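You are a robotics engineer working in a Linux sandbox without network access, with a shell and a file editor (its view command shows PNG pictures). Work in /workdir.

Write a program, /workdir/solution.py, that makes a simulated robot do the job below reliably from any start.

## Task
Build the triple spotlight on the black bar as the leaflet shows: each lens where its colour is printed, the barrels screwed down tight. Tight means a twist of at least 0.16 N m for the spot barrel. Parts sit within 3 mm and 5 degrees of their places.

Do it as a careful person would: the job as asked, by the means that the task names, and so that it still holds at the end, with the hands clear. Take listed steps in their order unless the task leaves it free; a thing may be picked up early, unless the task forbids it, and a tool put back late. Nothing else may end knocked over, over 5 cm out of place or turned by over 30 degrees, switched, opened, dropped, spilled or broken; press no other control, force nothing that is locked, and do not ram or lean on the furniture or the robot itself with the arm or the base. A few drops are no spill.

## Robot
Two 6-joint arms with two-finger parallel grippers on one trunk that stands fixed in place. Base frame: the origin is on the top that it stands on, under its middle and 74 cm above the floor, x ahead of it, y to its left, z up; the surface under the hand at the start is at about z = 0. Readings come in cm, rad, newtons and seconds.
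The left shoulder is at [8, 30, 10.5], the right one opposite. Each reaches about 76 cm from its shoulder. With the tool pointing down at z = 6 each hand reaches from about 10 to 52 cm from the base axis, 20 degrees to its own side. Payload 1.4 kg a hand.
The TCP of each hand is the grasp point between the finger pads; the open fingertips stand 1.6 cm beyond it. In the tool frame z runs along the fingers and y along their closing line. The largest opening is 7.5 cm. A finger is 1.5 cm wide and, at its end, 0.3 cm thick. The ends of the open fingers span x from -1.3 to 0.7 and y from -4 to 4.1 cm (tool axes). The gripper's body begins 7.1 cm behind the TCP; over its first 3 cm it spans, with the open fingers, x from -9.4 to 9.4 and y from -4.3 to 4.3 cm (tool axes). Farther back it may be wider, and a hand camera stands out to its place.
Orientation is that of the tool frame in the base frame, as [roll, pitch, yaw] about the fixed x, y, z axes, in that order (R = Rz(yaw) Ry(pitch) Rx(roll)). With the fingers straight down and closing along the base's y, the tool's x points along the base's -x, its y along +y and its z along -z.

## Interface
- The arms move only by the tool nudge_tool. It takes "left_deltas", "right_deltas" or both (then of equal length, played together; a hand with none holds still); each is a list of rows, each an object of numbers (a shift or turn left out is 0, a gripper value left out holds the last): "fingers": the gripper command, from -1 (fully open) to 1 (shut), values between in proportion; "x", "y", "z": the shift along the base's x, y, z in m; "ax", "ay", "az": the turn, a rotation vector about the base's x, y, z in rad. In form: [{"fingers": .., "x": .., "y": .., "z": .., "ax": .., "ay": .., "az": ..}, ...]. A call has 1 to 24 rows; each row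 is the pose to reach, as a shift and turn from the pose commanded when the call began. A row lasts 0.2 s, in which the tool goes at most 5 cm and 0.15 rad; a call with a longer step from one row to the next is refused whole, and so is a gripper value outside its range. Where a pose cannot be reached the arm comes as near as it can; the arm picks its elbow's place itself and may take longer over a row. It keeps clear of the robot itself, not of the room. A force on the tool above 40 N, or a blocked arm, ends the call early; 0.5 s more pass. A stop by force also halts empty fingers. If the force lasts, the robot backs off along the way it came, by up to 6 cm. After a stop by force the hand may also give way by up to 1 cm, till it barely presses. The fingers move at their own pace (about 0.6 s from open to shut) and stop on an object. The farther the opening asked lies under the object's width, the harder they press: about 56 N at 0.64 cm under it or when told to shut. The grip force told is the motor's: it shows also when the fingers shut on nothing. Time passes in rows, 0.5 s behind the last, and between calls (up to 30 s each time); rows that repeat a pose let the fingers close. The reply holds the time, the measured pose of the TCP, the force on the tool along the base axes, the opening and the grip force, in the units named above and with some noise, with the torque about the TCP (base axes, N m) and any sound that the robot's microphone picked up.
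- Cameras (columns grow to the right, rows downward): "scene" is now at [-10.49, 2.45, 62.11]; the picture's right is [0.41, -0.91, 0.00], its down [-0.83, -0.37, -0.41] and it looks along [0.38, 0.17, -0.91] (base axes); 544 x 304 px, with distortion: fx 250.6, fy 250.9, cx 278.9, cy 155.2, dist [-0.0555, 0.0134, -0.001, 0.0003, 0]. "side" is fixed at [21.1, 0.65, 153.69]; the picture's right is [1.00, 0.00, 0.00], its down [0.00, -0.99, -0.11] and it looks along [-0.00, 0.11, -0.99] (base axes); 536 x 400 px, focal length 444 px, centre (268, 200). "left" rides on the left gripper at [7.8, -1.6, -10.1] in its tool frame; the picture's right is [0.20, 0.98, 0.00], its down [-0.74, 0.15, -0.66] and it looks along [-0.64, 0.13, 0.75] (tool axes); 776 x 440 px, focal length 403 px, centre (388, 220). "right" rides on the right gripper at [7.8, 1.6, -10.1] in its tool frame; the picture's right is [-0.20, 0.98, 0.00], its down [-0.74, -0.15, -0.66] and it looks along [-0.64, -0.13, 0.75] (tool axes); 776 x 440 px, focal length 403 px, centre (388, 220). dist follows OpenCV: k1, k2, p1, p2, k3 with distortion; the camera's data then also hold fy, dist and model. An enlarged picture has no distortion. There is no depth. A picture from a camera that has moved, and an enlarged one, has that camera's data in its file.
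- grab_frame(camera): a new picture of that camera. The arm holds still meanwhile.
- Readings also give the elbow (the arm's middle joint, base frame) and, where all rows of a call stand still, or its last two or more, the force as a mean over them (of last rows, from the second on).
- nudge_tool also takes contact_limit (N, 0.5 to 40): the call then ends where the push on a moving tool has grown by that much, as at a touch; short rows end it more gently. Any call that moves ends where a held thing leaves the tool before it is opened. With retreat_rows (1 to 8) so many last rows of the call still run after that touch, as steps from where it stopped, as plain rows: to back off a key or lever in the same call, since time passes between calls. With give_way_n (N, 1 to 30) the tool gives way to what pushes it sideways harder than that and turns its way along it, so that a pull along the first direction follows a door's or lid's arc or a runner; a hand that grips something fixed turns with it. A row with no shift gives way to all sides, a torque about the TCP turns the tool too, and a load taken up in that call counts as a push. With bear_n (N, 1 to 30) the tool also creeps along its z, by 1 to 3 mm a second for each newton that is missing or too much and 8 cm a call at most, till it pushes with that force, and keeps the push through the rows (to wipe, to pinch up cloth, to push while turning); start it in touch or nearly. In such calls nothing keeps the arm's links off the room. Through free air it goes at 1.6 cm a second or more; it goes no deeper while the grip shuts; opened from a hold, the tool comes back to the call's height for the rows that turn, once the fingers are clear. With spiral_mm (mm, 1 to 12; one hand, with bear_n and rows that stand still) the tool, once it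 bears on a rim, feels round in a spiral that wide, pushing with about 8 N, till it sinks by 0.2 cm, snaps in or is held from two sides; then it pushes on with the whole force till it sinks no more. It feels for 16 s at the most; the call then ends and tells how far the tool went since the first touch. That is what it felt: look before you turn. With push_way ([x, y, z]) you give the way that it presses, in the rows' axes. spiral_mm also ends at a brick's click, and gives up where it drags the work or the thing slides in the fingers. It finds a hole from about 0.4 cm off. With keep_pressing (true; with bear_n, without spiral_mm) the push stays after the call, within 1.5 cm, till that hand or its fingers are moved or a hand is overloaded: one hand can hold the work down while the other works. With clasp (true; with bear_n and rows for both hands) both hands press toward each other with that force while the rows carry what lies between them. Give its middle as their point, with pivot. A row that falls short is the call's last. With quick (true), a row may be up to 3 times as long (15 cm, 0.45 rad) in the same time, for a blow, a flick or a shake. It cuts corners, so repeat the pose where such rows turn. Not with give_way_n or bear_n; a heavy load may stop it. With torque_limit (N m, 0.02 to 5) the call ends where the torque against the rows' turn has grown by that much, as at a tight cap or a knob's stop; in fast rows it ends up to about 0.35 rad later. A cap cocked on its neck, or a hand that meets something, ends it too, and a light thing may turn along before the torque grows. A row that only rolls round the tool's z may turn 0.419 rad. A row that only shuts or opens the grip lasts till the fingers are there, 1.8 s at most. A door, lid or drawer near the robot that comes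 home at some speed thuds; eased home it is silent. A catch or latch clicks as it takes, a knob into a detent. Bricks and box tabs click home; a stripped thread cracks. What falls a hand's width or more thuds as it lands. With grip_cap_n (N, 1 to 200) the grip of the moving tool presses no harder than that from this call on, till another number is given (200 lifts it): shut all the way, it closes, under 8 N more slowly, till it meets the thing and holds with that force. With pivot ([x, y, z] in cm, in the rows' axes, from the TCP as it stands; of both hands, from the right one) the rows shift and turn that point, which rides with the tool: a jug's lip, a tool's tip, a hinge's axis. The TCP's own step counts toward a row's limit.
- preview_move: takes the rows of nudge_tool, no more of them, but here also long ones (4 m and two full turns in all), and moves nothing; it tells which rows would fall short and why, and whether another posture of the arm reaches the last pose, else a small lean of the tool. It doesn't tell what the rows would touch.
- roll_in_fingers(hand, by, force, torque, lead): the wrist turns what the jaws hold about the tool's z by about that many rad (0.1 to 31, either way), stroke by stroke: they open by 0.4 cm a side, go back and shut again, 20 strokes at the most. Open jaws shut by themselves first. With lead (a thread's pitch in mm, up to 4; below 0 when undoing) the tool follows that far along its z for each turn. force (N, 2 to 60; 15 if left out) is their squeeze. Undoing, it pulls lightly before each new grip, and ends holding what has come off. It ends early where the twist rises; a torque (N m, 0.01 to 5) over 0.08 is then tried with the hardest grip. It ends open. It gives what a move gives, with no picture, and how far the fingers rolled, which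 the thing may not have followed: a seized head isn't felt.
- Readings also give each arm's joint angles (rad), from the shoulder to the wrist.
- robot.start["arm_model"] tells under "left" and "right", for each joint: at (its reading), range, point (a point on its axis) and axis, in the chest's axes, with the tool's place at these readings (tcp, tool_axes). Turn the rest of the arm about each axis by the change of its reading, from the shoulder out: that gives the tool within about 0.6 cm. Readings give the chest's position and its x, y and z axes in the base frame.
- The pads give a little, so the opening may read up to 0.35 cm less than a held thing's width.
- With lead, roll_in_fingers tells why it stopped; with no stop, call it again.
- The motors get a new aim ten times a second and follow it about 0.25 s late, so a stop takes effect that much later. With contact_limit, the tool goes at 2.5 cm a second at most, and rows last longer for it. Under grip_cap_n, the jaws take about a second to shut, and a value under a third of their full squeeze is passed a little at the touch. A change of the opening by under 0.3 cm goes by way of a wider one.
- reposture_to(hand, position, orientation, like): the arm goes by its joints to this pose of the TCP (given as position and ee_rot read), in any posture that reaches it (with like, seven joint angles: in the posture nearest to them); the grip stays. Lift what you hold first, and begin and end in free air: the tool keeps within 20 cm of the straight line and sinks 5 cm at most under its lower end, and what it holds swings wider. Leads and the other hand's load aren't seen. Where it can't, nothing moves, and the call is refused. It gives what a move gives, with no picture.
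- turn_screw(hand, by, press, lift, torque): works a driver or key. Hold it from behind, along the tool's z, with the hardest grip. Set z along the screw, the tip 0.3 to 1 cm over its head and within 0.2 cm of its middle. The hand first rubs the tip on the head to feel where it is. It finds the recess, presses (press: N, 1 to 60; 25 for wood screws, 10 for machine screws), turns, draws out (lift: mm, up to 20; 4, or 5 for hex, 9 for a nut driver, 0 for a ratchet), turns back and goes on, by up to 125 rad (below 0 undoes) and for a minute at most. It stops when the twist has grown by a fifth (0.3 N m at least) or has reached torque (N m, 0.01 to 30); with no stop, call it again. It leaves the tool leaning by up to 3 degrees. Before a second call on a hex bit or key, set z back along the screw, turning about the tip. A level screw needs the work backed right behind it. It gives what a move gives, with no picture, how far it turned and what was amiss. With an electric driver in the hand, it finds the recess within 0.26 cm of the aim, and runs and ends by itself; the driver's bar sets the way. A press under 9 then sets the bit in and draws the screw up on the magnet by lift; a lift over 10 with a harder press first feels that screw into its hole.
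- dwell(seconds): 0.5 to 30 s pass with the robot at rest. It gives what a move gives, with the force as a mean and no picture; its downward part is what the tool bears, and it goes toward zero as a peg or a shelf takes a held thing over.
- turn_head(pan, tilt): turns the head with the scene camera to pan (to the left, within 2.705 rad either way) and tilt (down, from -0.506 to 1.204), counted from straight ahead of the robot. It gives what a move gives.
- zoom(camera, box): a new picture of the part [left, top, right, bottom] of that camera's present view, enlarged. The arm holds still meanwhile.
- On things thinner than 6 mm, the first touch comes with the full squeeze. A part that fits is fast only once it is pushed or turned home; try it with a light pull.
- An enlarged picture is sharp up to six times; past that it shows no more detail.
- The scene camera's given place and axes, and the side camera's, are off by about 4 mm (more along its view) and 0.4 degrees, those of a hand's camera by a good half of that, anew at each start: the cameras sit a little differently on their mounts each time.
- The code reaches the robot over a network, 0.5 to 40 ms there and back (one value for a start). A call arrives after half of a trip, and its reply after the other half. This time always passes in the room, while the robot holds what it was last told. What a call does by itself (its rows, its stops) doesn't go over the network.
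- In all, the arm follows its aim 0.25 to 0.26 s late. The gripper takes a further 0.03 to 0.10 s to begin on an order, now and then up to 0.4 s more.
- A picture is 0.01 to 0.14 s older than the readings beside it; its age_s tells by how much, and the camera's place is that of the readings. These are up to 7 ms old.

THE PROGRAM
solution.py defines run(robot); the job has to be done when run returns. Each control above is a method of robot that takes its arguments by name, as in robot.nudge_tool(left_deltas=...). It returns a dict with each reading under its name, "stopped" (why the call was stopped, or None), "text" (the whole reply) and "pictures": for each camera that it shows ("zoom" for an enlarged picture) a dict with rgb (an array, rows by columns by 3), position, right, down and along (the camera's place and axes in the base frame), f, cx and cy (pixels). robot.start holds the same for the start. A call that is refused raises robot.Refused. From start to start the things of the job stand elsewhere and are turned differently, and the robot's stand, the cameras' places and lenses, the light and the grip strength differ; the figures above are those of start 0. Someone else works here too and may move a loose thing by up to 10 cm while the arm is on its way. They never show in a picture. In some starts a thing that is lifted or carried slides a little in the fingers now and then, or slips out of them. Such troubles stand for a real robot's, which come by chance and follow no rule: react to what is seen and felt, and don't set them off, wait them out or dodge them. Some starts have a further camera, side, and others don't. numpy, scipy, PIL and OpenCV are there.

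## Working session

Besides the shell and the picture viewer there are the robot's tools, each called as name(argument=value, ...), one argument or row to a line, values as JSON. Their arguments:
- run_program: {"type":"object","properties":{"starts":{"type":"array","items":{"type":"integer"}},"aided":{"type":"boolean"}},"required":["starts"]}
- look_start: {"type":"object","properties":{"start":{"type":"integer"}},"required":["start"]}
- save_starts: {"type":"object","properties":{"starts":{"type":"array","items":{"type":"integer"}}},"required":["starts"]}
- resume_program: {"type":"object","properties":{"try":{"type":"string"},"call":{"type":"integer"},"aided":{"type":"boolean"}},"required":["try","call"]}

Start 0 reads:
time: 0.0
left_position: [39.87, 29.2, 11.76]
left_ee_rot: [-3.122, 0.0, -3.136]
left_force: [0.8, 0.1, 0.6]
left_wrist_torque: [-0.03, -0.04, 0.0]
left_grip_width: 7.5
left_gripper_force: 0.1
left_joint angles: [0.012, 0.433, 0.0, 1.325, 1.382, 1.552, 0.017]
left_elbow: [19.1, 29.81, 34.49]
right_position: [40.04, -29.26, 12.35]
right_ee_rot: [3.121, 0.002, 3.129]
right_force: [0.4, 0.5, -0.9]
right_wrist_torque: [-0.01, 0.01, -0.01]
right_grip_width: 7.5
right_gripper_force: 0.1
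right_joint angles: [0.009, 0.442, 0.0, 1.29, 1.408, 1.55, 0.021]
right_elbow: [19.3, -29.89, 34.41]
chest position: [-0.01, 0.0, 10.51]
chest axes: [[1.0, 0.0, 0.0], [0.0, 1.0, 0.0], [0.0, 0.0, 1.0]]
head pan, tilt: [0.417, 1.148]
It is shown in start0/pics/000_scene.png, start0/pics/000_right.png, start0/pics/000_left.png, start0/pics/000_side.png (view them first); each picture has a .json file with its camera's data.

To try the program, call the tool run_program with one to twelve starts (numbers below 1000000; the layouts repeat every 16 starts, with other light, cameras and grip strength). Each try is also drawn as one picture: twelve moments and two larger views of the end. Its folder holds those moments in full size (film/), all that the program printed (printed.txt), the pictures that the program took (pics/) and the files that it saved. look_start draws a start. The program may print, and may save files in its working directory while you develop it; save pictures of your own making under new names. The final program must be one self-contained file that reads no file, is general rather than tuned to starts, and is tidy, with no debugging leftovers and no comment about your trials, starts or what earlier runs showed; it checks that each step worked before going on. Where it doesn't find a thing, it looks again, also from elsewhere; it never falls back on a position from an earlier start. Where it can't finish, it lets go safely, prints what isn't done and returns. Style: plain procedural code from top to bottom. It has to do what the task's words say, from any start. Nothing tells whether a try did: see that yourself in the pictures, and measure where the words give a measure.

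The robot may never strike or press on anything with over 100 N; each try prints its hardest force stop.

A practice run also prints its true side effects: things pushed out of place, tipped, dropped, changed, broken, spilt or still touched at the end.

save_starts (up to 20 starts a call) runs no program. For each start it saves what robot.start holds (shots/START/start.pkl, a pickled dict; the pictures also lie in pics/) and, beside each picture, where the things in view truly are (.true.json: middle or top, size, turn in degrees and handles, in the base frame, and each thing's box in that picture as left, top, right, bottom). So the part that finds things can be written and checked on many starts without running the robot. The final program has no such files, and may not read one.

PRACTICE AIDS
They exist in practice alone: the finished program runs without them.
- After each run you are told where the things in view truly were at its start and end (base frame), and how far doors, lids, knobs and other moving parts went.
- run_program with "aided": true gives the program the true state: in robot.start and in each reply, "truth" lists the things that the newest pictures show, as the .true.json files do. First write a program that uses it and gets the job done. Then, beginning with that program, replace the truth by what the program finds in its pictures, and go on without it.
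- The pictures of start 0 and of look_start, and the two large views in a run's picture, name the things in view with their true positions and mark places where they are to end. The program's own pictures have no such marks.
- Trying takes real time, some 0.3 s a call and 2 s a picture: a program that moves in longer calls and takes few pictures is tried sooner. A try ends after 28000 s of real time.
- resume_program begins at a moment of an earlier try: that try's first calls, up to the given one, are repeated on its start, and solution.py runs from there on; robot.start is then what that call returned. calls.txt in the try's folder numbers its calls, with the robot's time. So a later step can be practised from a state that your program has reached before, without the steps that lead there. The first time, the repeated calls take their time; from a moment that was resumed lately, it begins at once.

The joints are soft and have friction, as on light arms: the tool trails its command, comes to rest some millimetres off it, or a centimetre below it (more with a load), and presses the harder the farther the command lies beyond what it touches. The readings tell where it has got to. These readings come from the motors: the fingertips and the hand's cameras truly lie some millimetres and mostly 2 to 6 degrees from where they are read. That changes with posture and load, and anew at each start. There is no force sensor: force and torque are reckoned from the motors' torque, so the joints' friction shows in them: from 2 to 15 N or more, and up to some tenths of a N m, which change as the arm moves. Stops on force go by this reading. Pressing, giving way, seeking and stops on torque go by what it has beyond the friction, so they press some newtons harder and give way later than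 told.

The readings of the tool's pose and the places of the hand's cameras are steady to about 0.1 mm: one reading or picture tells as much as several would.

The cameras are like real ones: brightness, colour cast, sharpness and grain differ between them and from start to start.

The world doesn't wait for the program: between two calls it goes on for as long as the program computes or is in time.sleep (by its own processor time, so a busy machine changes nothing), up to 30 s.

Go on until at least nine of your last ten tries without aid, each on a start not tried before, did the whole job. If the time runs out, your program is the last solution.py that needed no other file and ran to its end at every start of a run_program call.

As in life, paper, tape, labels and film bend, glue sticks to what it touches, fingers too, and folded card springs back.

```bash
cd /workdir; ls -laR . | head -50; for f in start0/pics/*.json; do echo $f; cat $f; echo; done; nproc; python3 -V
```

```text
.:
total 16
drwxr-xr-x  4 agent agent 4096 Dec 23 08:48 .
drwxr-xr-x 22 root  root  4096 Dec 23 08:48 ..
drwxr-xr-x  2 agent agent 4096 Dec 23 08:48 pics
drwxr-xr-x  3 agent agent 4096 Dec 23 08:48 start0

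./pics:
total 8
drwxr-xr-x 2 agent agent 4096 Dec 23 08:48 .
drwxr-xr-x 4 agent agent 4096 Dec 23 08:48 ..

./start0:
total 12
drwxr-xr-x 3 agent agent 4096 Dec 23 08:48 .
drwxr-xr-x 4 agent agent 4096 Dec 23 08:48 ..
drwxr-xr-x 2 agent agent 4096 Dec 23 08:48 pics

./start0/pics:
total 1420
drwxr-xr-x 2 agent agent   4096 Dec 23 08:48 .
drwxr-xr-x 3 agent agent   4096 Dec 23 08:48 ..
-rw-r--r-- 1 agent agent    194 Jan  1  1970 000_left.json
-rw-r--r-- 1 agent agent 420731 Jan  1  1970 000_left.png
-rw-r--r-- 1 agent agent    195 Jan  1  1970 000_right.json
-rw-r--r-- 1 agent agent 407715 Jan  1  1970 000_right.png
-rw-r--r-- 1 agent agent    272 Jan  1  1970 000_scene.json
-rw-r--r-- 1 agent agent 268796 Jan  1  1970 000_scene.png
-rw-r--r-- 1 agent agent    190 Jan  1  1970 000_side.json
-rw-r--r-- 1 agent agent 325149 Jan  1  1970 000_side.png
start0/pics/000_left.json
{"position": [32.12, 27.72, 21.89], "right": [-0.2078, 0.978, -0.0201], "down": [0.7359, 0.1699, 0.6554], "along": [0.6444, 0.1214, -0.755], "f": 403.4, "cx": 388.0, "cy": 220.0, "age_s": 0.035}
start0/pics/000_right.json
{"position": [32.24, -27.86, 22.48], "right": [0.2138, 0.9767, 0.02], "down": [0.7349, -0.1743, 0.6553], "along": [0.6436, -0.1255, -0.7551], "f": 403.4, "cx": 388.0, "cy": 220.0, "age_s": 0.046}
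start0/pics/000_scene.json
{"position": [-10.49, 2.45, 62.11], "right": [0.4056, -0.914, 0.0], "down": [-0.8334, -0.3699, -0.4106], "along": [0.3753, 0.1666, -0.9118], "f": 250.6, "cx": 278.9, "cy": 155.2, "fy": 250.9, "dist": [-0.0555, 0.0134, -0.001, 0.0003, 0], "model": "radial", "age_s": 0.024}
start0/pics/000_side.json
{"position": [21.1, 0.65, 153.69], "right": [1.0, 0.0037, 0.0], "down": [0.0036, -0.9935, -0.1137], "along": [-0.0004, 0.1137, -0.9935], "f": 444.0, "cx": 268.0, "cy": 200.0, "age_s": 0.051}
2
Python 3.13.15
```

View /workdir/start0/pics/000_scene.png

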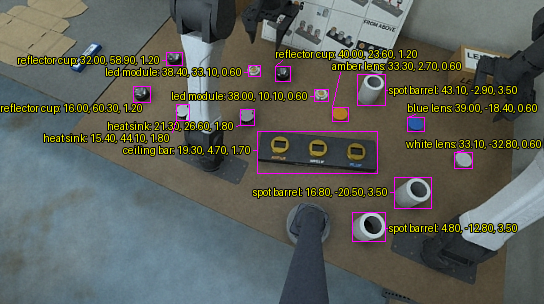

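View /workdir/start0/pics/000_right.png

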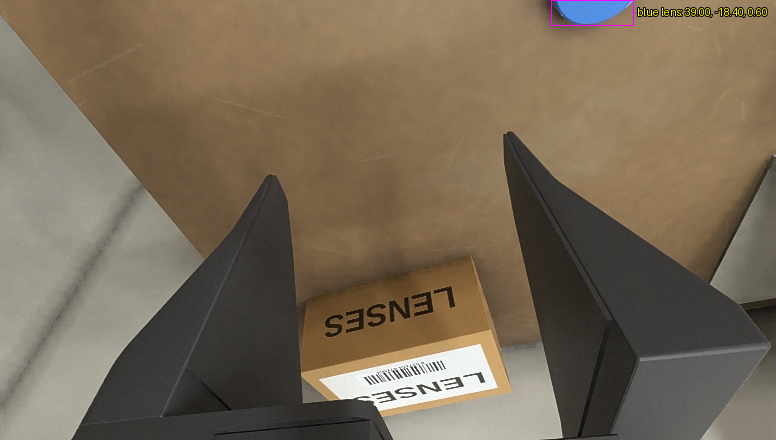

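View /workdir/start0/pics/000_left.png

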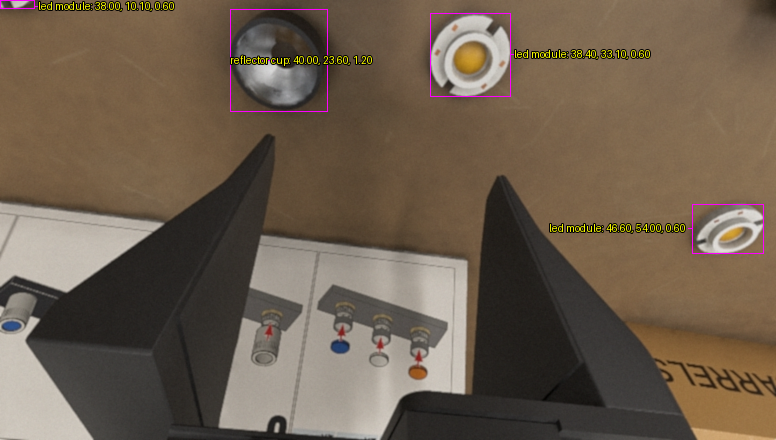

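View /workdir/start0/pics/000_side.png

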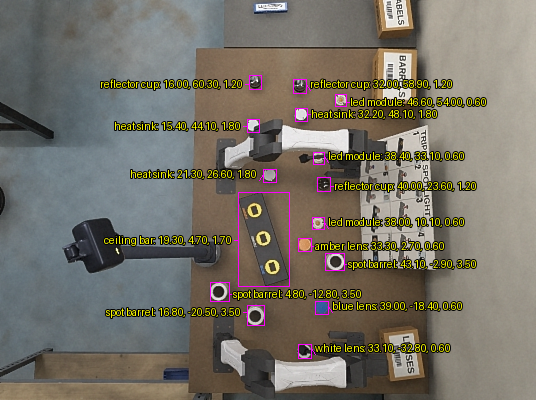

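save_starts(
  starts=[0,1,2,3,4,5,6,7,8,9,10,11,12,13,14,15],
)

```text
shots/0: start.pkl, pics/000_scene.true.json, pics/000_right.true.json, pics/000_left.true.json, pics/000_side.true.json
shots/1: start.pkl, pics/000_scene.true.json, pics/000_right.true.json, pics/000_left.true.json, pics/000_side.true.json
shots/2: start.pkl, pics/000_scene.true.json, pics/000_right.true.json, pics/000_left.true.json, pics/000_side.true.json
shots/3: start.pkl, pics/000_scene.true.json, pics/000_right.true.json, pics/000_left.true.json, pics/000_side.true.json
shots/4: start.pkl, pics/000_scene.true.json, pics/000_right.true.json, pics/000_left.true.json, pics/000_side.true.json
shots/5: start.pkl, pics/000_scene.true.json, pics/000_right.true.json, pics/000_left.true.json, pics/000_side.true.json
shots/6: start.pkl, pics/000_scene.true.json, pics/000_right.true.json, pics/000_left.true.json, pics/000_side.true.json
shots/7: start.pkl, pics/000_scene.true.json, pics/000_right.true.json, pics/000_left.true.json, pics/000_side.true.json
shots/8: start.pkl, pics/000_scene.true.json, pics/000_right.true.json, pics/000_left.true.json, pics/000_side.true.json
shots/9: start.pkl, pics/000_scene.true.json, pics/000_right.true.json, pics/000_left.true.json, pics/000_side.true.json
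shots/10: start.pkl, pics/000_scene.true.json, pics/000_right.true.json, pics/000_left.true.json, pics/000_side.true.json
shots/11: start.pkl, pics/000_scene.true.json, pics/000_right.true.json, pics/000_left.true.json, pics/000_side.true.json
shots/12: start.pkl, pics/000_scene.true.json, pics/000_right.true.json, pics/000_left.true.json, pics/000_side.true.json
shots/13: start.pkl, pics/000_scene.true.json, pics/000_right.true.json, pics/000_left.true.json, pics/000_side.true.json
shots/14: start.pkl, pics/000_scene.true.json, pics/000_right.true.json, pics/000_left.true.json, pics/000_side.true.json
shots/15: start.pkl, pics/000_scene.true.json, pics/000_right.true.json, pics/000_left.true.json, pics/000_side.true.json
```

```bash
cd /workdir; ls shots shots/0 shots/0/pics; cat shots/0/pics/*scene.true.json; python3 -c "
import pickle
d=pickle.load(open('shots/0/start.pkl','rb'))
for k,v in d.items():
    if k!='pictures': print(k,repr(v))
for k,v in d['pictures'].items():
    print(k,{a:(b if a!='rgb' else b.shape) for a,b in v.items()})
"
```

```text
shots:
0
1
10
11
12
13
14
15
2
3
4
5
6
7
8
9

shots/0:
pics
start.pkl

shots/0/pics:
000_left.json
000_left.png
000_left.true.json
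000_right.json
000_right.png
000_right.true.json
000_scene.json
000_scene.png
000_scene.true.json
000_side.json
000_side.png
000_side.true.json
{"time_s": 0.0, "things": [{"name": "ceiling bar", "centre": [19.3, 4.7, 1.7], "size": [31.0, 8.5, 3.4], "yaw": -72.0, "tilt": 0, "foot_top_z": [0.0, 3.4], "box": [257, 131, 377, 173]}, {"name": "heat sink", "centre": [21.3, 26.6, 1.8], "size": [4.2, 4.2, 3.6], "yaw": 123.0, "tilt": 0, "foot_top_z": [0.0, 3.6], "box": [240, 109, 254, 125]}, {"name": "led module", "centre": [38.0, 10.1, 0.6], "size": [4.0, 4.0, 1.2], "yaw": 9.0, "tilt": 0, "foot_top_z": [0.0, 1.2], "box": [314, 89, 328, 101]}, {"name": "reflector cup", "centre": [16.0, 60.3, 1.2], "size": [4.4, 4.4, 2.3], "yaw": 44.0, "tilt": 0, "foot_top_z": [0.0, 2.3], "box": [133, 86, 150, 102]}, {"name": "amber lens", "centre": [33.3, 2.7, 0.6], "size": [4.4, 4.4, 1.2], "yaw": 124.0, "tilt": 0, "foot_top_z": [0.0, 1.2], "box": [332, 107, 348, 121]}, {"name": "heat sink", "centre": [15.4, 44.1, 1.8], "size": [4.2, 4.2, 3.6], "yaw": 149.0, "tilt": 0, "foot_top_z": [0.0, 3.6], "box": [176, 104, 189, 120]}, {"name": "led module", "centre": [38.4, 33.1, 0.6], "size": [4.0, 4.0, 1.2], "yaw": 156.0, "tilt": 0, "foot_top_z": [0.0, 1.2], "box": [248, 65, 260, 76]}, {"name": "reflector cup", "centre": [32.0, 58.9, 1.2], "size": [4.4, 4.4, 2.3], "yaw": 44.0, "tilt": 0, "foot_top_z": [0.0, 2.3], "box": [166, 52, 182, 65]}, {"name": "white lens", "centre": [33.1, -32.8, 0.6], "size": [4.4, 4.4, 1.2], "yaw": 10.0, "tilt": 0, "foot_top_z": [0.0, 1.2], "box": [454, 152, 472, 168]}, {"name": "heat sink", "centre": [32.2, 48.1, 1.8], "size": [4.2, 4.2, 3.6], "yaw": -61.0, "tilt": 0, "foot_top_z": [0.0, 3.6]}, {"name": "led module", "centre": [46.6, 54.0, 0.6], "size": [4.0, 4.0, 1.2], "yaw": 130.0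, "tilt": 0, "foot_top_z": [0.0, 1.2]}, {"name": "reflector cup", "centre": [40.0, 23.6, 1.2], "size": [4.4, 4.4, 2.3], "yaw": 110.0, "tilt": 0, "foot_top_z": [0.0, 2.3], "box": [275, 66, 290, 81]}, {"name": "blue lens", "centre": [39.0, -18.4, 0.6], "size": [4.4, 4.4, 1.2], "yaw": -171.0, "tilt": 0, "foot_top_z": [0.0, 1.2], "box": [407, 117, 424, 131]}, {"name": "spot barrel", "centre": [4.8, -12.8, 3.5], "size": [5.6, 5.6, 7.0], "yaw": -66.0, "tilt": 0, "foot_top_z": [0.0, 7.0], "box": [352, 212, 385, 241]}, {"name": "spot barrel", "centre": [16.8, -20.5, 3.5], "size": [5.6, 5.6, 7.0], "yaw": -125.0, "tilt": 0, "foot_top_z": [0.0, 7.0], "box": [394, 177, 431, 208]}, {"name": "spot barrel", "centre": [43.1, -2.9, 3.5], "size": [5.6, 5.6, 7.0], "yaw": -85.0, "tilt": 0, "foot_top_z": [0.0, 7.0], "box": [357, 74, 385, 105]}]}stopped None
text 'time: 0.0\nleft_position: [39.87, 29.2, 11.76]\nleft_ee_rot: [-3.122, 0.0, -3.136]\nleft_force: [0.8, 0.1, 0.6]\nleft_wrist_torque: [-0.03, -0.04, 0.0]\nleft_grip_width: 7.5\nleft_gripper_force: 0.1\nleft_joint angles: [0.012, 0.433, 0.0, 1.325, 1.382, 1.552, 0.017]\nleft_elbow: [19.1, 29.81, 34.49]\nright_position: [40.04, -29.26, 12.35]\nright_ee_rot: [3.121, 0.002, 3.129]\nright_force: [0.4, 0.5, -0.9]\nright_wrist_torque: [-0.01, 0.01, -0.01]\nright_grip_width: 7.5\nright_gripper_force: 0.1\nright_joint angles: [0.009, 0.442, 0.0, 1.29, 1.408, 1.55, 0.021]\nright_elbow: [19.3, -29.89, 34.41]\nchest position: [-0.01, 0.0, 10.51]\nchest axes: [[1.0, 0.0, 0.0], [0.0, 1.0, 0.0], [0.0, 0.0, 1.0]]\nhead pan, tilt: [0.417, 1.148]'
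time 0.0
left_position [39.87, 29.2, 11.76]
left_ee_rot [-3.122, 0.0, -3.136]
left_force [0.8, 0.1, 0.6]
left_wrist_torque [-0.03, -0.04, 0.0]
left_grip_width 7.5
left_gripper_force 0.1
left_joint angles [0.012, 0.433, 0.0, 1.325, 1.382, 1.552, 0.017]
left_elbow [19.1, 29.81, 34.49]
right_position [40.04, -29.26, 12.35]
right_ee_rot [3.121, 0.002, 3.129]
right_force [0.4, 0.5, -0.9]
right_wrist_torque [-0.01, 0.01, -0.01]
right_grip_width 7.5
right_gripper_force 0.1
right_joint angles [0.009, 0.442, 0.0, 1.29, 1.408, 1.55, 0.021]
right_elbow [19.3, -29.89, 34.41]
chest position [-0.01, 0.0, 10.51]
chest axes [[1.0, 0.0, 0.0], [0.0, 1.0, 0.0], [0.0, 0.0, 1.0]]
head pan, tilt [0.417, 1.148]
arm_model {'left': {'at': [0.01204, 0.43302, 0.0, 1.32505, 1.3823, 1.55177, 0.0171], 'range': [[-2.58309, 3.01942], [-1.53589, 2.05949], [0.0, 0.0], [0.03491, 3.05433], [-1.53589, 1.53589], [0.03491, 3.10669], [-2.05949, 2.05949]], 'point': [[6.0, 30.0, -4.09], [8.0, 29.97, 0.0], [8.0, 29.97, 0.0], [19.08, 29.84, 23.97], [44.26, 29.54, 25.3], [48.22, 29.49, 17.91], [44.28, 29.47, 14.37]], 'axis': [[0.0, 0.0, -1.0], [0.0121, 0.9999, 0.0], [0.0, 0.0, 0.0], [0.0121, 0.9999, 0.0], [0.0121, 0.9999, 0.0], [0.9999, -0.0121, 0.0012], [-0.001, 0.019, 0.9998]], 'slides': [False, False, False, False, False, False, False], 'tcp': [39.89, 29.2, 1.27], 'tool_axes': [[-1.0, -0.0051, -0.0009], [-0.0051, 0.9998, -0.019], [0.001, -0.019, -0.9998]]}, 'right': {'at': [0.0089, 0.44139, 0.0, 1.28962, 1.409, 1.54985, 0.02025], 'range': [[-2.58309, 3.01942], [-1.53589, 2.05949], [0.0, 0.0], [0.03491, 3.05433], [-1.53589, 1.53589], [0.03491, 3.10669], [-2.05949, 2.05949]], 'point': [[6.0, -30.0, -4.09], [8.0, -29.98, 0.0], [8.0, -29.98, 0.0], [19.28, -29.88, 23.87], [44.42, -29.66, 25.89], [48.38, -29.62, 18.49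], [44.43, -29.58, 14.96]], 'axis': [[0.0, 0.0, 1.0], [-0.0089, 1.0, 0.0], [0.0, 0.0, 0.0], [-0.0089, 1.0, 0.0], [-0.0089, 1.0, 0.0], [-1.0, -0.0089, -0.0015], [0.0013, 0.021, -0.9998]], 'slides': [False, False, False, False, False, False, False], 'tcp': [40.05, -29.26, 1.86], 'tool_axes': [[-0.9999, 0.0114, -0.001], [0.0114, 0.9997, 0.021], [0.0013, 0.021, -0.9998]]}}
scene {'position': array([-10.49,   2.45,  62.11]), 'right': array([ 0.4056, -0.914 ,  0.    ]), 'down': array([-0.8334, -0.3699, -0.4106]), 'along': array([ 0.3753,  0.1666, -0.9118]), 'f': 250.6, 'cx': 278.9, 'cy': 155.2, 'fy': 250.9, 'dist': array([-0.0555,  0.0134, -0.001 ,  0.0003,  0.    ]), 'model': 'radial', 'age_s': 0.024, 'rgb': (304, 544, 3)}
right {'position': array([ 32.24, -27.86,  22.48]), 'right': array([0.2138, 0.9767, 0.02  ]), 'down': array([ 0.7349, -0.1743,  0.6553]), 'along': array([ 0.6436, -0.1255, -0.7551]), 'f': 403.4, 'cx': 388.0, 'cy': 220.0, 'age_s': 0.046, 'rgb': (440, 776, 3)}
left {'position': array([32.12, 27.72, 21.89]), 'right': array([-0.2078,  0.978 , -0.0201]), 'down': array([0.7359, 0.1699, 0.6554]), 'along': array([ 0.6444,  0.1214, -0.755 ]), 'f': 403.4, 'cx': 388.0, 'cy': 220.0, 'age_s': 0.035, 'rgb': (440, 776, 3)}
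side {'position': array([ 21.1 ,   0.65, 153.69]), 'right': array([1.    , 0.0037, 0.    ]), 'down': array([ 0.0036, -0.9935, -0.1137]), 'along': array([-4.000e-04,  1.137e-01, -9.935e-01]), 'f': 444.0, 'cx': 268.0, 'cy': 200.0, 'age_s': 0.051, 'rgb': (400, 536, 3)}
```

```bash
cd /workdir; python3 -c "
import pickle,json,numpy as np,cv2,glob
for s in range(16):
    d=pickle.load(open(f'shots/{s}/start.pkl','rb'))
    T={}
    for f in sorted(glob.glob(f'shots/{s}/pics/*.true.json')):
        for t in json.load(open(f))['things']:
            T[(t['name'],tuple(t['centre']))]=t
    print(s,d['left_position'],d['right_position'],d['head pan, tilt'],d['chest position'],{k:(v['position'].tolist(),v['rgb'].shape,v['f']) for k,v in d['pictures'].items()})
    names=sorted(set(k[0] for k in T))
    for n in names:
        print('   ',n,[(t['centre'],t['yaw']) for k,t in T.items() if k[0]==n],set(tuple(t['size']) for k,t in T.items() if k[0]==n))
ims=[]
for s in range(16):
    im=cv2.imread(f'shots/{s}/pics/000_side.png'); im=cv2.resize(im,(536,400)); cv2.putText(im,str(s),(5,25),0,1,(0,0,255),2);ims.append(im)
for k in range(2):
  cv2.imwrite(f'pics/m_side{k}.png',np.vstack([np.hstack(ims[k*8+i*4:k*8+i*4+4]) for i in range(2)]))
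ims=[]
for s in range(16):
    im=cv2.imread(f'shots/{s}/pics/000_scene.png'); im=cv2.resize(im,(544,304)); cv2.putText(im,str(s),(5,25),0,1,(0,0,255),2);ims.append(im)
cv2.imwrite('pics/m_scene.png',np.vstack([np.hstack(ims[i*4:i*4+4]) for i in range(4)]))
"
```

```text
0 [39.87, 29.2, 11.76] [40.04, -29.26, 12.35] [0.417, 1.148] [-0.01, 0.0, 10.51] {'scene': ([-10.49, 2.45, 62.11], (304, 544, 3), 250.6), 'right': ([32.24, -27.86, 22.48], (440, 776, 3), 403.4), 'left': ([32.12, 27.72, 21.89], (440, 776, 3), 403.4), 'side': ([21.1, 0.65, 153.69], (400, 536, 3), 444.0)}
    amber lens [([33.3, 2.7, 0.6], 124.0)] {(4.4, 4.4, 1.2)}
    blue lens [([39.0, -18.4, 0.6], -171.0)] {(4.4, 4.4, 1.2)}
    ceiling bar [([19.3, 4.7, 1.7], -72.0)] {(31.0, 8.5, 3.4)}
    heat sink [([21.3, 26.6, 1.8], 123.0), ([15.4, 44.1, 1.8], 149.0), ([32.2, 48.1, 1.8], -61.0)] {(4.2, 4.2, 3.6)}
    led module [([38.0, 10.1, 0.6], 9.0), ([38.4, 33.1, 0.6], 156.0), ([46.6, 54.0, 0.6], 130.0)] {(4.0, 4.0, 1.2)}
    reflector cup [([16.0, 60.3, 1.2], 44.0), ([32.0, 58.9, 1.2], 44.0), ([40.0, 23.6, 1.2], 110.0)] {(4.4, 4.4, 2.3)}
    spot barrel [([4.8, -12.8, 3.5], -66.0), ([16.8, -20.5, 3.5], -125.0), ([43.1, -2.9, 3.5], -85.0)] {(5.6, 5.6, 7.0)}
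    white lens [([33.1, -32.8, 0.6], 10.0)] {(4.4, 4.4, 1.2)}
1 [39.89, 29.2, 11.5] [40.02, -29.22, 12.22] [-0.339, 1.058] [-0.01, 0.0, 10.5] {'scene': ([-9.72, -2.21, 62.68], (304, 544, 3), 217.9), 'right': ([32.25, -27.67, 22.37], (440, 776, 3), 403.4), 'left': ([32.03, 27.76, 21.62], (440, 776, 3), 403.4), 'side': ([-5.52, -29.16, 116.06], (400, 536, 3), 420.6)}
    amber lens [([35.5, -49.4, 0.6], 76.0)] {(4.4, 4.4, 1.2)}
    blue lens [([35.2, -24.4, 0.6], 4.0)] {(4.4, 4.4, 1.2)}
    ceiling bar [([26.9, -1.8, 1.7], -92.0)] {(31.0, 8.5, 3.4)}
    heat sink [([39.0, 4.7, 1.8], -116.0), ([50.0, 16.0, 1.8], 132.0), ([23.4, 33.8, 1.8], -26.0)] {(4.2, 4.2, 3.6)}
    led module [([45.0, 37.8, 0.6], -84.0), ([17.6, 18.9, 0.6], 16.0), ([16.8, -3.7, 0.6], 50.0)] {(4.0, 4.0, 1.2)}
    reflector cup [([37.6, -11.0, 1.2], 57.0), ([35.8, 42.3, 1.2], -127.0), ([34.1, 25.6, 1.2], 116.0)] {(4.4, 4.4, 2.3)}
    spot barrel [([48.6, -55.5, 3.5], -153.0), ([5.7, -51.2, 3.5], -179.0), ([37.1, -38.3, 3.5], 122.0)] {(5.6, 5.6, 7.0)}
    white lens [([15.2, -38.7, 0.6], 10.0)] {(4.4, 4.4, 1.2)}
2 [40.0, 29.17, 11.52] [40.05, -29.24, 12.26] [0.03, 1.045] [-0.0, -0.01, 10.5] {'scene': ([-9.26, 0.2, 62.76], (304, 544, 3), 204.9), 'right': ([32.28, -27.83, 22.4], (440, 776, 3), 403.4), 'left': ([32.17, 27.76, 21.6], (440, 776, 3), 403.4), 'side': ([36.83, 15.14, 154.16], (400, 536, 3), 506.4)}
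    amber lens [([29.7, -25.5, 0.6], 163.0)] {(4.4, 4.4, 1.2)}
    blue lens [([45.2, -23.4, 0.6], 59.0)] {(4.4, 4.4, 1.2)}
    ceiling bar [([38.9, 0.9, 1.7], 67.0)] {(31.0, 8.5, 3.4)}
    heat sink [([25.1, 34.8, 1.8], 173.0), ([17.9, 34.4, 1.8], 153.0), ([26.1, 43.4, 1.8], -49.0)] {(4.2, 4.2, 3.6)}
    led module [([46.4, 41.6, 0.6], 156.0), ([35.0, 39.6, 0.6], -14.0), ([17.1, 16.7, 0.6], -167.0)] {(4.0, 4.0, 1.2)}
    reflector cup [([34.5, 47.2, 1.2], 93.0), ([34.7, 25.2, 1.2], -96.0), ([43.5, 22.8, 1.2], 164.0)] {(4.4, 4.4, 2.3)}
    spot barrel [([41.3, -31.1, 3.5], 173.0), ([14.9, -12.3, 3.5], 96.0), ([47.1, -47.6, 3.5], -21.0)] {(5.6, 5.6, 7.0)}
    white lens [([21.5, -24.6, 0.6], 24.0)] {(4.4, 4.4, 1.2)}
3 [39.92, 29.21, 11.56] [40.07, -29.16, 12.32] [-0.168, 1.018] [0.0, -0.01, 10.49] {'scene': ([-9.17, -1.15, 62.95], (304, 544, 3), 244.1), 'right': ([32.36, -27.71, 22.46], (440, 776, 3), 403.4), 'left': ([32.11, 27.81, 21.71], (440, 776, 3), 403.4), 'side': ([20.49, 8.59, 149.1], (400, 536, 3), 549.5)}
    amber lens [([48.1, -49.0, 0.6], 98.0)] {(4.4, 4.4, 1.2)}
    blue lens [([41.1, -32.6, 0.6], 67.0)] {(4.4, 4.4, 1.2)}
    ceiling bar [([31.8, -17.9, 1.7], -89.0)] {(31.0, 8.5, 3.4)}
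    heat sink [([6.5, -13.0, 1.8], -29.0), ([40.8, 7.0, 1.8], 167.0), ([15.3, -4.2, 1.8], -92.0)] {(4.2, 4.2, 3.6)}
    led module [([24.5, 8.3, 0.6], 17.0), ([42.7, -11.9, 0.6], 92.0), ([36.1, 13.8, 0.6], -61.0)] {(4.0, 4.0, 1.2)}
    reflector cup [([41.0, 29.8, 1.2], 169.0), ([51.6, 13.9, 1.2], -32.0), ([29.5, 25.7, 1.2], -28.0)] {(4.4, 4.4, 2.3)}
    spot barrel [([14.7, -16.7, 3.5], 77.0), ([13.1, -51.0, 3.5], -15.0), ([42.0, -22.2, 3.5], 15.0)] {(5.6, 5.6, 7.0)}
    white lens [([26.2, -40.3, 0.6], 80.0)] {(4.4, 4.4, 1.2)}
4 [39.94, 29.26, 11.64] [40.01, -29.23, 12.28] [-0.278, 1.07] [-0.0, -0.01, 10.51] {'scene': ([-9.68, -1.8, 62.59], (304, 544, 3), 252.1), 'right': ([32.3, -27.84, 22.43], (440, 776, 3), 403.4), 'left': ([32.16, 27.8, 21.75], (440, 776, 3), 403.4), 'side': ([28.49, -12.31, 113.35], (400, 536, 3), 397.8)}
    amber lens [([34.7, -45.6, 0.6], -158.0)] {(4.4, 4.4, 1.2)}
    blue lens [([12.5, -16.5, 0.6], 86.0)] {(4.4, 4.4, 1.2)}
    ceiling bar [([33.8, -17.4, 1.7], -93.0)] {(31.0, 8.5, 3.4)}
    heat sink [([43.1, 11.0, 1.8], 95.0), ([49.8, 16.7, 1.8], -77.0), ([35.8, 13.4, 1.8], 14.0)] {(4.2, 4.2, 3.6)}
    led module [([22.8, -2.5, 0.6], 17.0), ([5.4, 15.0, 0.6], 12.0), ([41.1, 2.7, 0.6], -54.0)] {(4.0, 4.0, 1.2)}
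    reflector cup [([20.1, -13.8, 1.2], -3.0), ([33.6, 22.3, 1.2], -114.0), ([14.3, 13.7, 1.2], -157.0)] {(4.4, 4.4, 2.3)}
    spot barrel [([45.7, -13.5, 3.5], 94.0), ([29.9, -58.6, 3.5], -1.0), ([44.5, -33.5, 3.5], -17.0)] {(5.6, 5.6, 7.0)}
    white lens [([52.2, -46.3, 0.6], 67.0)] {(4.4, 4.4, 1.2)}
5 [40.06, 29.17, 11.56] [39.99, -29.28, 12.23] [-0.288, 0.866] [-0.0, -0.01, 10.52] {'scene': ([-8.51, -2.21, 64.07], (304, 544, 3), 228.7), 'right': ([32.28, -27.72, 22.38], (440, 776, 3), 403.4), 'left': ([32.15, 27.77, 21.62], (440, 776, 3), 403.4), 'side': ([18.76, -47.59, 113.37], (400, 536, 3), 302.9)}
    amber lens [([42.4, -28.2, 0.6], -45.0)] {(4.4, 4.4, 1.2)}
    blue lens [([24.3, -65.9, 0.6], -162.0)] {(4.4, 4.4, 1.2)}
    ceiling bar [([31.0, -16.5, 1.7], -91.0)] {(31.0, 8.5, 3.4)}
    heat sink [([41.6, -11.3, 1.8], -74.0), ([39.9, 23.4, 1.8], 8.0), ([50.9, 16.4, 1.8], -23.0)] {(4.2, 4.2, 3.6)}
    led module [([45.4, -3.0, 0.6], -77.0), ([22.2, 4.1, 0.6], 103.0), ([29.5, 3.0, 0.6], 11.0)] {(4.0, 4.0, 1.2)}
    reflector cup [([34.2, 11.7, 1.2], 152.0), ([13.1, -8.3, 1.2], 93.0), ([30.4, 25.1, 1.2], -30.0)] {(4.4, 4.4, 2.3)}
    spot barrel [([46.5, -43.1, 3.5], -155.0), ([35.7, -59.4, 3.5], 96.0), ([21.0, -40.3, 3.5], -104.0)] {(5.6, 5.6, 7.0)}
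    white lens [([37.0, -39.2, 0.6], 144.0)] {(4.4, 4.4, 1.2)}
6 [39.87, 29.23, 11.55] [39.9, -29.26, 12.22] [-0.056, 0.918] [-0.01, -0.01, 10.51] {'scene': ([-8.49, -0.42, 63.67], (304, 544, 3), 232.7), 'right': ([32.15, -27.73, 22.42], (440, 776, 3), 403.4), 'left': ([32.04, 27.75, 21.63], (440, 776, 3), 403.4), 'side': ([38.03, 12.53, 113.22], (400, 536, 3), 411.4)}
    amber lens [([16.9, -22.1, 0.6], 2.0)] {(4.4, 4.4, 1.2)}
    blue lens [([30.1, -40.1, 0.6], -145.0)] {(4.4, 4.4, 1.2)}
    ceiling bar [([31.5, -6.5, 1.7], -90.0)] {(31.0, 8.5, 3.4)}
    heat sink [([47.9, 29.6, 1.8], -146.0), ([19.6, -3.9, 1.8], 161.0), ([28.1, 25.4, 1.8], 160.0)] {(4.2, 4.2, 3.6)}
    led module [([19.2, -13.1, 0.6], 128.0), ([42.4, 1.0, 0.6], 0.0), ([14.3, 15.2, 0.6], 17.0)] {(4.0, 4.0, 1.2)}
    reflector cup [([25.3, 44.0, 1.2], 74.0), ([27.8, 17.8, 1.2], -165.0), ([16.6, 27.6, 1.2], -133.0)] {(4.4, 4.4, 2.3)}
    spot barrel [([41.7, -9.9, 3.5], -107.0), ([32.3, -30.0, 3.5], -27.0), ([40.7, -27.4, 3.5], 1.0)] {(5.6, 5.6, 7.0)}
    white lens [([39.5, -40.6, 0.6], -40.0)] {(4.4, 4.4, 1.2)}
7 [39.99, 29.15, 10.56] [39.94, -29.35, 12.29] [0.023, 0.997] [-0.01, 0.02, 10.51] {'scene': ([-8.95, 0.17, 63.09], (304, 544, 3), 235.2), 'right': ([32.19, -27.9, 22.46], (440, 776, 3), 403.4), 'left': ([32.2, 27.67, 20.67], (440, 776, 3), 403.4), 'side': ([18.16, 21.03, 115.31], (400, 536, 3), 431.3)}
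    amber lens [([20.1, -22.9, 0.6], 85.0)] {(4.4, 4.4, 1.2)}
    blue lens [([46.8, -32.1, 0.6], 79.0)] {(4.4, 4.4, 1.2)}
    ceiling bar [([36.9, -1.4, 1.7], -105.0)] {(31.0, 8.5, 3.4)}
    heat sink [([21.6, 52.1, 1.8], -162.0), ([21.6, 42.9, 1.8], -163.0), ([26.6, 34.1, 1.8], 137.0)] {(4.2, 4.2, 3.6)}
    led module [([19.0, 17.1, 0.6], 42.0), ([40.5, 50.6, 0.6], 140.0), ([46.6, 38.9, 0.6], -139.0)] {(4.0, 4.0, 1.2)}
    reflector cup [([41.9, 27.8, 1.2], 135.0), ([37.8, 41.6, 1.2], -93.0), ([23.7, 24.2, 1.2], 1.0)] {(4.4, 4.4, 2.3)}
    spot barrel [([21.5, 6.5, 3.5], -12.0), ([33.2, -30.1, 3.5], -131.0), ([21.8, -44.4, 3.5], 0.0)] {(5.6, 5.6, 7.0)}
    white lens [([36.7, -39.1, 0.6], 98.0)] {(4.4, 4.4, 1.2)}
8 [40.03, 29.12, 11.56] [39.95, -29.22, 12.28] [-0.11, 0.991] [-0.0, 0.01, 10.49] {'scene': ([-8.95, -0.78, 63.13], (304, 544, 3), 255.9), 'right': ([32.3, -27.73, 22.46], (440, 776, 3), 403.4), 'left': ([32.15, 27.75, 21.64], (440, 776, 3), 403.4), 'side': ([45.77, 9.02, 150.25], (400, 536, 3), 543.7)}
    amber lens [([33.6, -35.1, 0.6], 118.0)] {(4.4, 4.4, 1.2)}
    blue lens [([16.4, -17.0, 0.6], 33.0)] {(4.4, 4.4, 1.2)}
    ceiling bar [([31.6, -12.9, 1.7], 96.0)] {(31.0, 8.5, 3.4)}
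    heat sink [([20.4, 19.7, 1.8], 165.0), ([30.0, 24.6, 1.8], 111.0), ([38.3, 26.5, 1.8], -77.0)] {(4.2, 4.2, 3.6)}
    led module [([46.5, -0.4, 0.6], 159.0), ([47.7, 40.8, 0.6], 96.0), ([45.1, 20.9, 0.6], -89.0)] {(4.0, 4.0, 1.2)}
    reflector cup [([23.6, 32.6, 1.2], -100.0), ([16.0, 2.1, 1.2], 137.0), ([30.5, 14.5, 1.2], -79.0)] {(4.4, 4.4, 2.3)}
    spot barrel [([43.1, -29.0, 3.5], -170.0), ([44.8, -19.1, 3.5], 109.0), ([55.1, -38.7, 3.5], -53.0)] {(5.6, 5.6, 7.0)}
    white lens [([29.3, -48.1, 0.6], 26.0)] {(4.4, 4.4, 1.2)}
9 [40.08, 29.22, 11.76] [40.0, -29.31, 12.33] [0.077, 0.967] [-0.01, -0.03, 10.51] {'scene': ([-8.78, 0.56, 63.31], (304, 544, 3), 258.9), 'right': ([32.13, -27.8, 22.48], (440, 776, 3), 403.4), 'left': ([32.2, 27.71, 21.83], (440, 776, 3), 403.4), 'side': ([28.58, 25.46, 116.89], (400, 536, 3), 398.1)}
    amber lens [([43.7, -11.9, 0.6], -137.0)] {(4.4, 4.4, 1.2)}
    blue lens [([20.9, -16.8, 0.6], 111.0)] {(4.4, 4.4, 1.2)}
    ceiling bar [([33.2, 6.1, 1.7], 90.0)] {(31.0, 8.5, 3.4)}
    heat sink [([13.3, 10.8, 1.8], -142.0), ([19.4, 52.1, 1.8], 160.0), ([22.4, 7.5, 1.8], 4.0)] {(4.2, 4.2, 3.6)}
    led module [([42.4, 35.0, 0.6], -67.0), ([34.3, 46.4, 0.6], 169.0), ([51.2, 41.2, 0.6], -107.0)] {(4.0, 4.0, 1.2)}
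    reflector cup [([19.3, 19.5, 1.2], 18.0), ([19.3, 33.3, 1.2], -142.0), ([63.0, 32.1, 1.2], 144.0)] {(4.4, 4.4, 2.3)}
    spot barrel [([10.6, -4.4, 3.5], 28.0), ([44.6, -36.3, 3.5], -141.0), ([20.6, -41.0, 3.5], -60.0)] {(5.6, 5.6, 7.0)}
    white lens [([39.3, -46.7, 0.6], -99.0)] {(4.4, 4.4, 1.2)}
10 [40.12, 29.18, 11.56] [40.07, -29.28, 12.21] [-0.066, 1.028] [-0.0, -0.0, 10.51] {'scene': ([-9.16, -0.46, 62.88], (304, 544, 3), 273.0), 'right': ([32.35, -27.7, 22.38], (440, 776, 3), 403.4), 'left': ([32.21, 27.73, 21.61], (440, 776, 3), 403.4), 'side': ([49.61, 21.24, 152.88], (400, 536, 3), 540.3)}
    amber lens [([31.6, -60.3, 0.6], 20.0)] {(4.4, 4.4, 1.2)}
    blue lens [([33.7, -38.2, 0.6], -63.0)] {(4.4, 4.4, 1.2)}
    ceiling bar [([31.8, -4.7, 1.7], -92.0)] {(31.0, 8.5, 3.4)}
    heat sink [([44.5, 38.1, 1.8], 170.0), ([53.7, 14.2, 1.8], 73.0), ([50.6, 30.8, 1.8], -46.0)] {(4.2, 4.2, 3.6)}
    led module [([19.1, -5.1, 0.6], -11.0), ([9.4, 16.5, 0.6], -68.0), ([12.2, 39.2, 0.6], 126.0)] {(4.0, 4.0, 1.2)}
    reflector cup [([37.1, 17.7, 1.2], -121.0), ([45.0, -3.3, 1.2], -80.0), ([21.8, 27.8, 1.2], -132.0)] {(4.4, 4.4, 2.3)}
    spot barrel [([43.8, -28.0, 3.5], -62.0), ([40.8, -58.4, 3.5], 1.0), ([42.3, -18.6, 3.5], -152.0)] {(5.6, 5.6, 7.0)}
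    white lens [([16.1, -16.3, 0.6], 14.0)] {(4.4, 4.4, 1.2)}
11 [39.94, 29.2, 13.11] [39.79, -29.32, 12.78] [-0.089, 1.157] [0.01, 0.01, 10.51] {'scene': ([-10.06, -0.53, 62.05], (304, 544, 3), 273.3), 'right': ([32.1, -27.77, 23.05], (440, 776, 3), 403.4), 'left': ([32.09, 27.69, 23.24], (440, 776, 3), 403.4), 'side': ([-19.78, 3.54, 114.05], (400, 536, 3), 522.7)}
    amber lens [([0.9, -19.5, 0.6], 1.0)] {(4.4, 4.4, 1.2)}
    blue lens [([36.3, -15.7, 0.6], 91.0)] {(4.4, 4.4, 1.2)}
    ceiling bar [([22.4, -11.0, 1.7], -83.0)] {(31.0, 8.5, 3.4)}
    heat sink [([35.5, -0.7, 1.8], 163.0), ([-4.1, 22.2, 1.8], -32.0), ([26.9, 34.4, 1.8], -130.0)] {(4.2, 4.2, 3.6)}
    led module [([11.0, 12.1, 0.6], 126.0), ([24.9, 43.4, 0.6], -116.0), ([28.5, 24.2, 0.6], 96.0)] {(4.0, 4.0, 1.2)}
    reflector cup [([10.3, 4.2, 1.2], 125.0), ([31.5, 11.9, 1.2], -84.0), ([22.7, 17.2, 1.2], 36.0)] {(4.4, 4.4, 2.3)}
    spot barrel [([35.1, -28.3, 3.5], 31.0), ([41.6, -48.4, 3.5], 31.0), ([8.7, -44.8, 3.5], -135.0)] {(5.6, 5.6, 7.0)}
    white lens [([25.5, -52.9, 0.6], 24.0)] {(4.4, 4.4, 1.2)}
12 [40.03, 29.21, 11.51] [40.08, -29.26, 12.28] [0.354, 1.016] [-0.0, 0.01, 10.5] {'scene': ([-9.5, 2.41, 62.97], (304, 544, 3), 218.7), 'right': ([32.4, -27.74, 22.42], (440, 776, 3), 403.4), 'left': ([32.17, 27.81, 21.61], (440, 776, 3), 403.4), 'side': ([32.62, 54.5, 143.92], (400, 536, 3), 549.5)}
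    amber lens [([37.0, -31.2, 0.6], -106.0)] {(4.4, 4.4, 1.2)}
    blue lens [([41.6, -5.2, 0.6], -25.0)] {(4.4, 4.4, 1.2)}
    ceiling bar [([30.2, 3.6, 1.7], -83.0)] {(31.0, 8.5, 3.4)}
    heat sink [([40.5, 43.6, 1.8], -80.0), ([55.7, 38.7, 1.8], -114.0), ([30.5, 26.8, 1.8], -53.0)] {(4.2, 4.2, 3.6)}
    led module [([9.2, 15.4, 0.6], -141.0), ([15.2, 55.6, 0.6], 97.0), ([26.4, 40.4, 0.6], -100.0)] {(4.0, 4.0, 1.2)}
    reflector cup [([37.9, 32.5, 1.2], 90.0), ([41.6, 10.5, 1.2], 171.0), ([40.7, 23.9, 1.2], -164.0)] {(4.4, 4.4, 2.3)}
    spot barrel [([52.9, -26.4, 3.5], -3.0), ([27.2, -21.7, 3.5], -154.0), ([12.8, -4.0, 3.5], 9.0)] {(5.6, 5.6, 7.0)}
    white lens [([44.4, -15.2, 0.6], 159.0)] {(4.4, 4.4, 1.2)}
13 [39.96, 29.21, 11.48] [39.86, -29.27, 12.22] [-0.374, 0.949] [-0.01, 0.02, 10.51] {'scene': ([-9.16, -2.67, 63.43], (304, 544, 3), 257.0), 'right': ([32.2, -27.87, 22.45], (440, 776, 3), 403.4), 'left': ([32.18, 27.71, 21.6], (440, 776, 3), 403.4), 'side': ([2.53, -21.61, 148.41], (400, 536, 3), 549.5)}
    amber lens [([14.7, -34.3, 0.6], -80.0)] {(4.4, 4.4, 1.2)}
    blue lens [([37.7, -56.9, 0.6], -100.0)] {(4.4, 4.4, 1.2)}
    ceiling bar [([33.6, -18.8, 1.7], -90.0)] {(31.0, 8.5, 3.4)}
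    heat sink [([32.4, 15.2, 1.8], 96.0), ([38.9, 5.3, 1.8], 22.0), ([12.5, 8.7, 1.8], 82.0)] {(4.2, 4.2, 3.6)}
    led module [([43.1, -7.5, 0.6], -139.0), ([22.1, -12.4, 0.6], -109.0), ([51.7, 13.3, 0.6], -2.0)] {(4.0, 4.0, 1.2)}
    reflector cup [([17.6, 23.8, 1.2], 13.0), ([23.1, -3.5, 1.2], -87.0), ([32.8, 23.3, 1.2], 28.0)] {(4.4, 4.4, 2.3)}
    spot barrel [([35.4, -42.6, 3.5], 51.0), ([15.2, -49.5, 3.5], -87.0), ([43.6, -25.6, 3.5], -91.0)] {(5.6, 5.6, 7.0)}
    white lens [([24.2, -55.3, 0.6], -115.0)] {(4.4, 4.4, 1.2)}
14 [39.88, 29.17, 10.76] [39.99, -29.35, 12.17] [-0.115, 1.059] [0.0, -0.02, 10.48] {'scene': ([-9.39, -0.77, 62.67], (304, 544, 3), 201.8), 'right': ([32.27, -27.91, 22.35], (440, 776, 3), 403.4), 'left': ([32.13, 27.72, 20.87], (440, 776, 3), 403.4), 'side': ([18.31, -24.98, 152.24], (400, 536, 3), 430.0)}
    amber lens [([26.9, -41.4, 0.6], 139.0)] {(4.4, 4.4, 1.2)}
    blue lens [([21.6, -54.1, 0.6], -10.0)] {(4.4, 4.4, 1.2)}
    ceiling bar [([29.6, -17.1, 1.7], 91.0)] {(31.0, 8.5, 3.4)}
    heat sink [([43.8, -1.7, 1.8], -177.0), ([44.4, 37.8, 1.8], -109.0), ([36.6, 28.6, 1.8], -134.0)] {(4.2, 4.2, 3.6)}
    led module [([10.5, 3.7, 0.6], 29.0), ([24.7, 9.0, 0.6], -97.0), ([16.9, 16.6, 0.6], 58.0)] {(4.0, 4.0, 1.2)}
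    reflector cup [([32.0, 14.1, 1.2], -135.0), ([46.3, 26.9, 1.2], 150.0), ([21.2, 30.4, 1.2], -21.0)] {(4.4, 4.4, 2.3)}
    spot barrel [([44.7, -54.4, 3.5], -21.0), ([53.7, -34.9, 3.5], 1.0), ([6.9, -14.2, 3.5], -48.0)] {(5.6, 5.6, 7.0)}
    white lens [([48.0, -44.7, 0.6], 157.0)] {(4.4, 4.4, 1.2)}
15 [39.84, 29.22, 10.8] [39.95, -29.25, 12.25] [-0.18, 1.045] [-0.01, 0.0, 10.49] {'scene': ([-9.38, -1.2, 62.75], (304, 544, 3), 248.1), 'right': ([32.2, -27.68, 22.44], (440, 776, 3), 403.4), 'left': ([31.98, 27.69, 20.95], (440, 776, 3), 403.4), 'side': ([2.34, -24.25, 109.13], (400, 536, 3), 405.5)}
    amber lens [([15.8, -47.6, 0.6], 144.0)] {(4.4, 4.4, 1.2)}
    blue lens [([43.7, -22.9, 0.6], 123.0)] {(4.4, 4.4, 1.2)}
    ceiling bar [([32.0, -8.4, 1.7], -89.0)] {(31.0, 8.5, 3.4)}
    heat sink [([29.4, 27.4, 1.8], -66.0), ([12.9, -0.5, 1.8], -128.0), ([47.3, 29.8, 1.8], -165.0)] {(4.2, 4.2, 3.6)}
    led module [([38.6, 20.4, 0.6], 11.0), ([47.0, -4.7, 0.6], -74.0), ([27.9, 13.4, 0.6], 141.0)] {(4.0, 4.0, 1.2)}
    reflector cup [([38.0, 32.7, 1.2], -120.0), ([28.8, 41.7, 1.2], -16.0), ([47.2, 41.2, 1.2], 157.0)] {(4.4, 4.4, 2.3)}
    spot barrel [([32.3, -30.7, 3.5], 54.0), ([12.4, -15.3, 3.5], 1.0), ([42.2, -13.2, 3.5], 85.0)] {(5.6, 5.6, 7.0)}
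    white lens [([19.5, -24.2, 0.6], -80.0)] {(4.4, 4.4, 1.2)}
```

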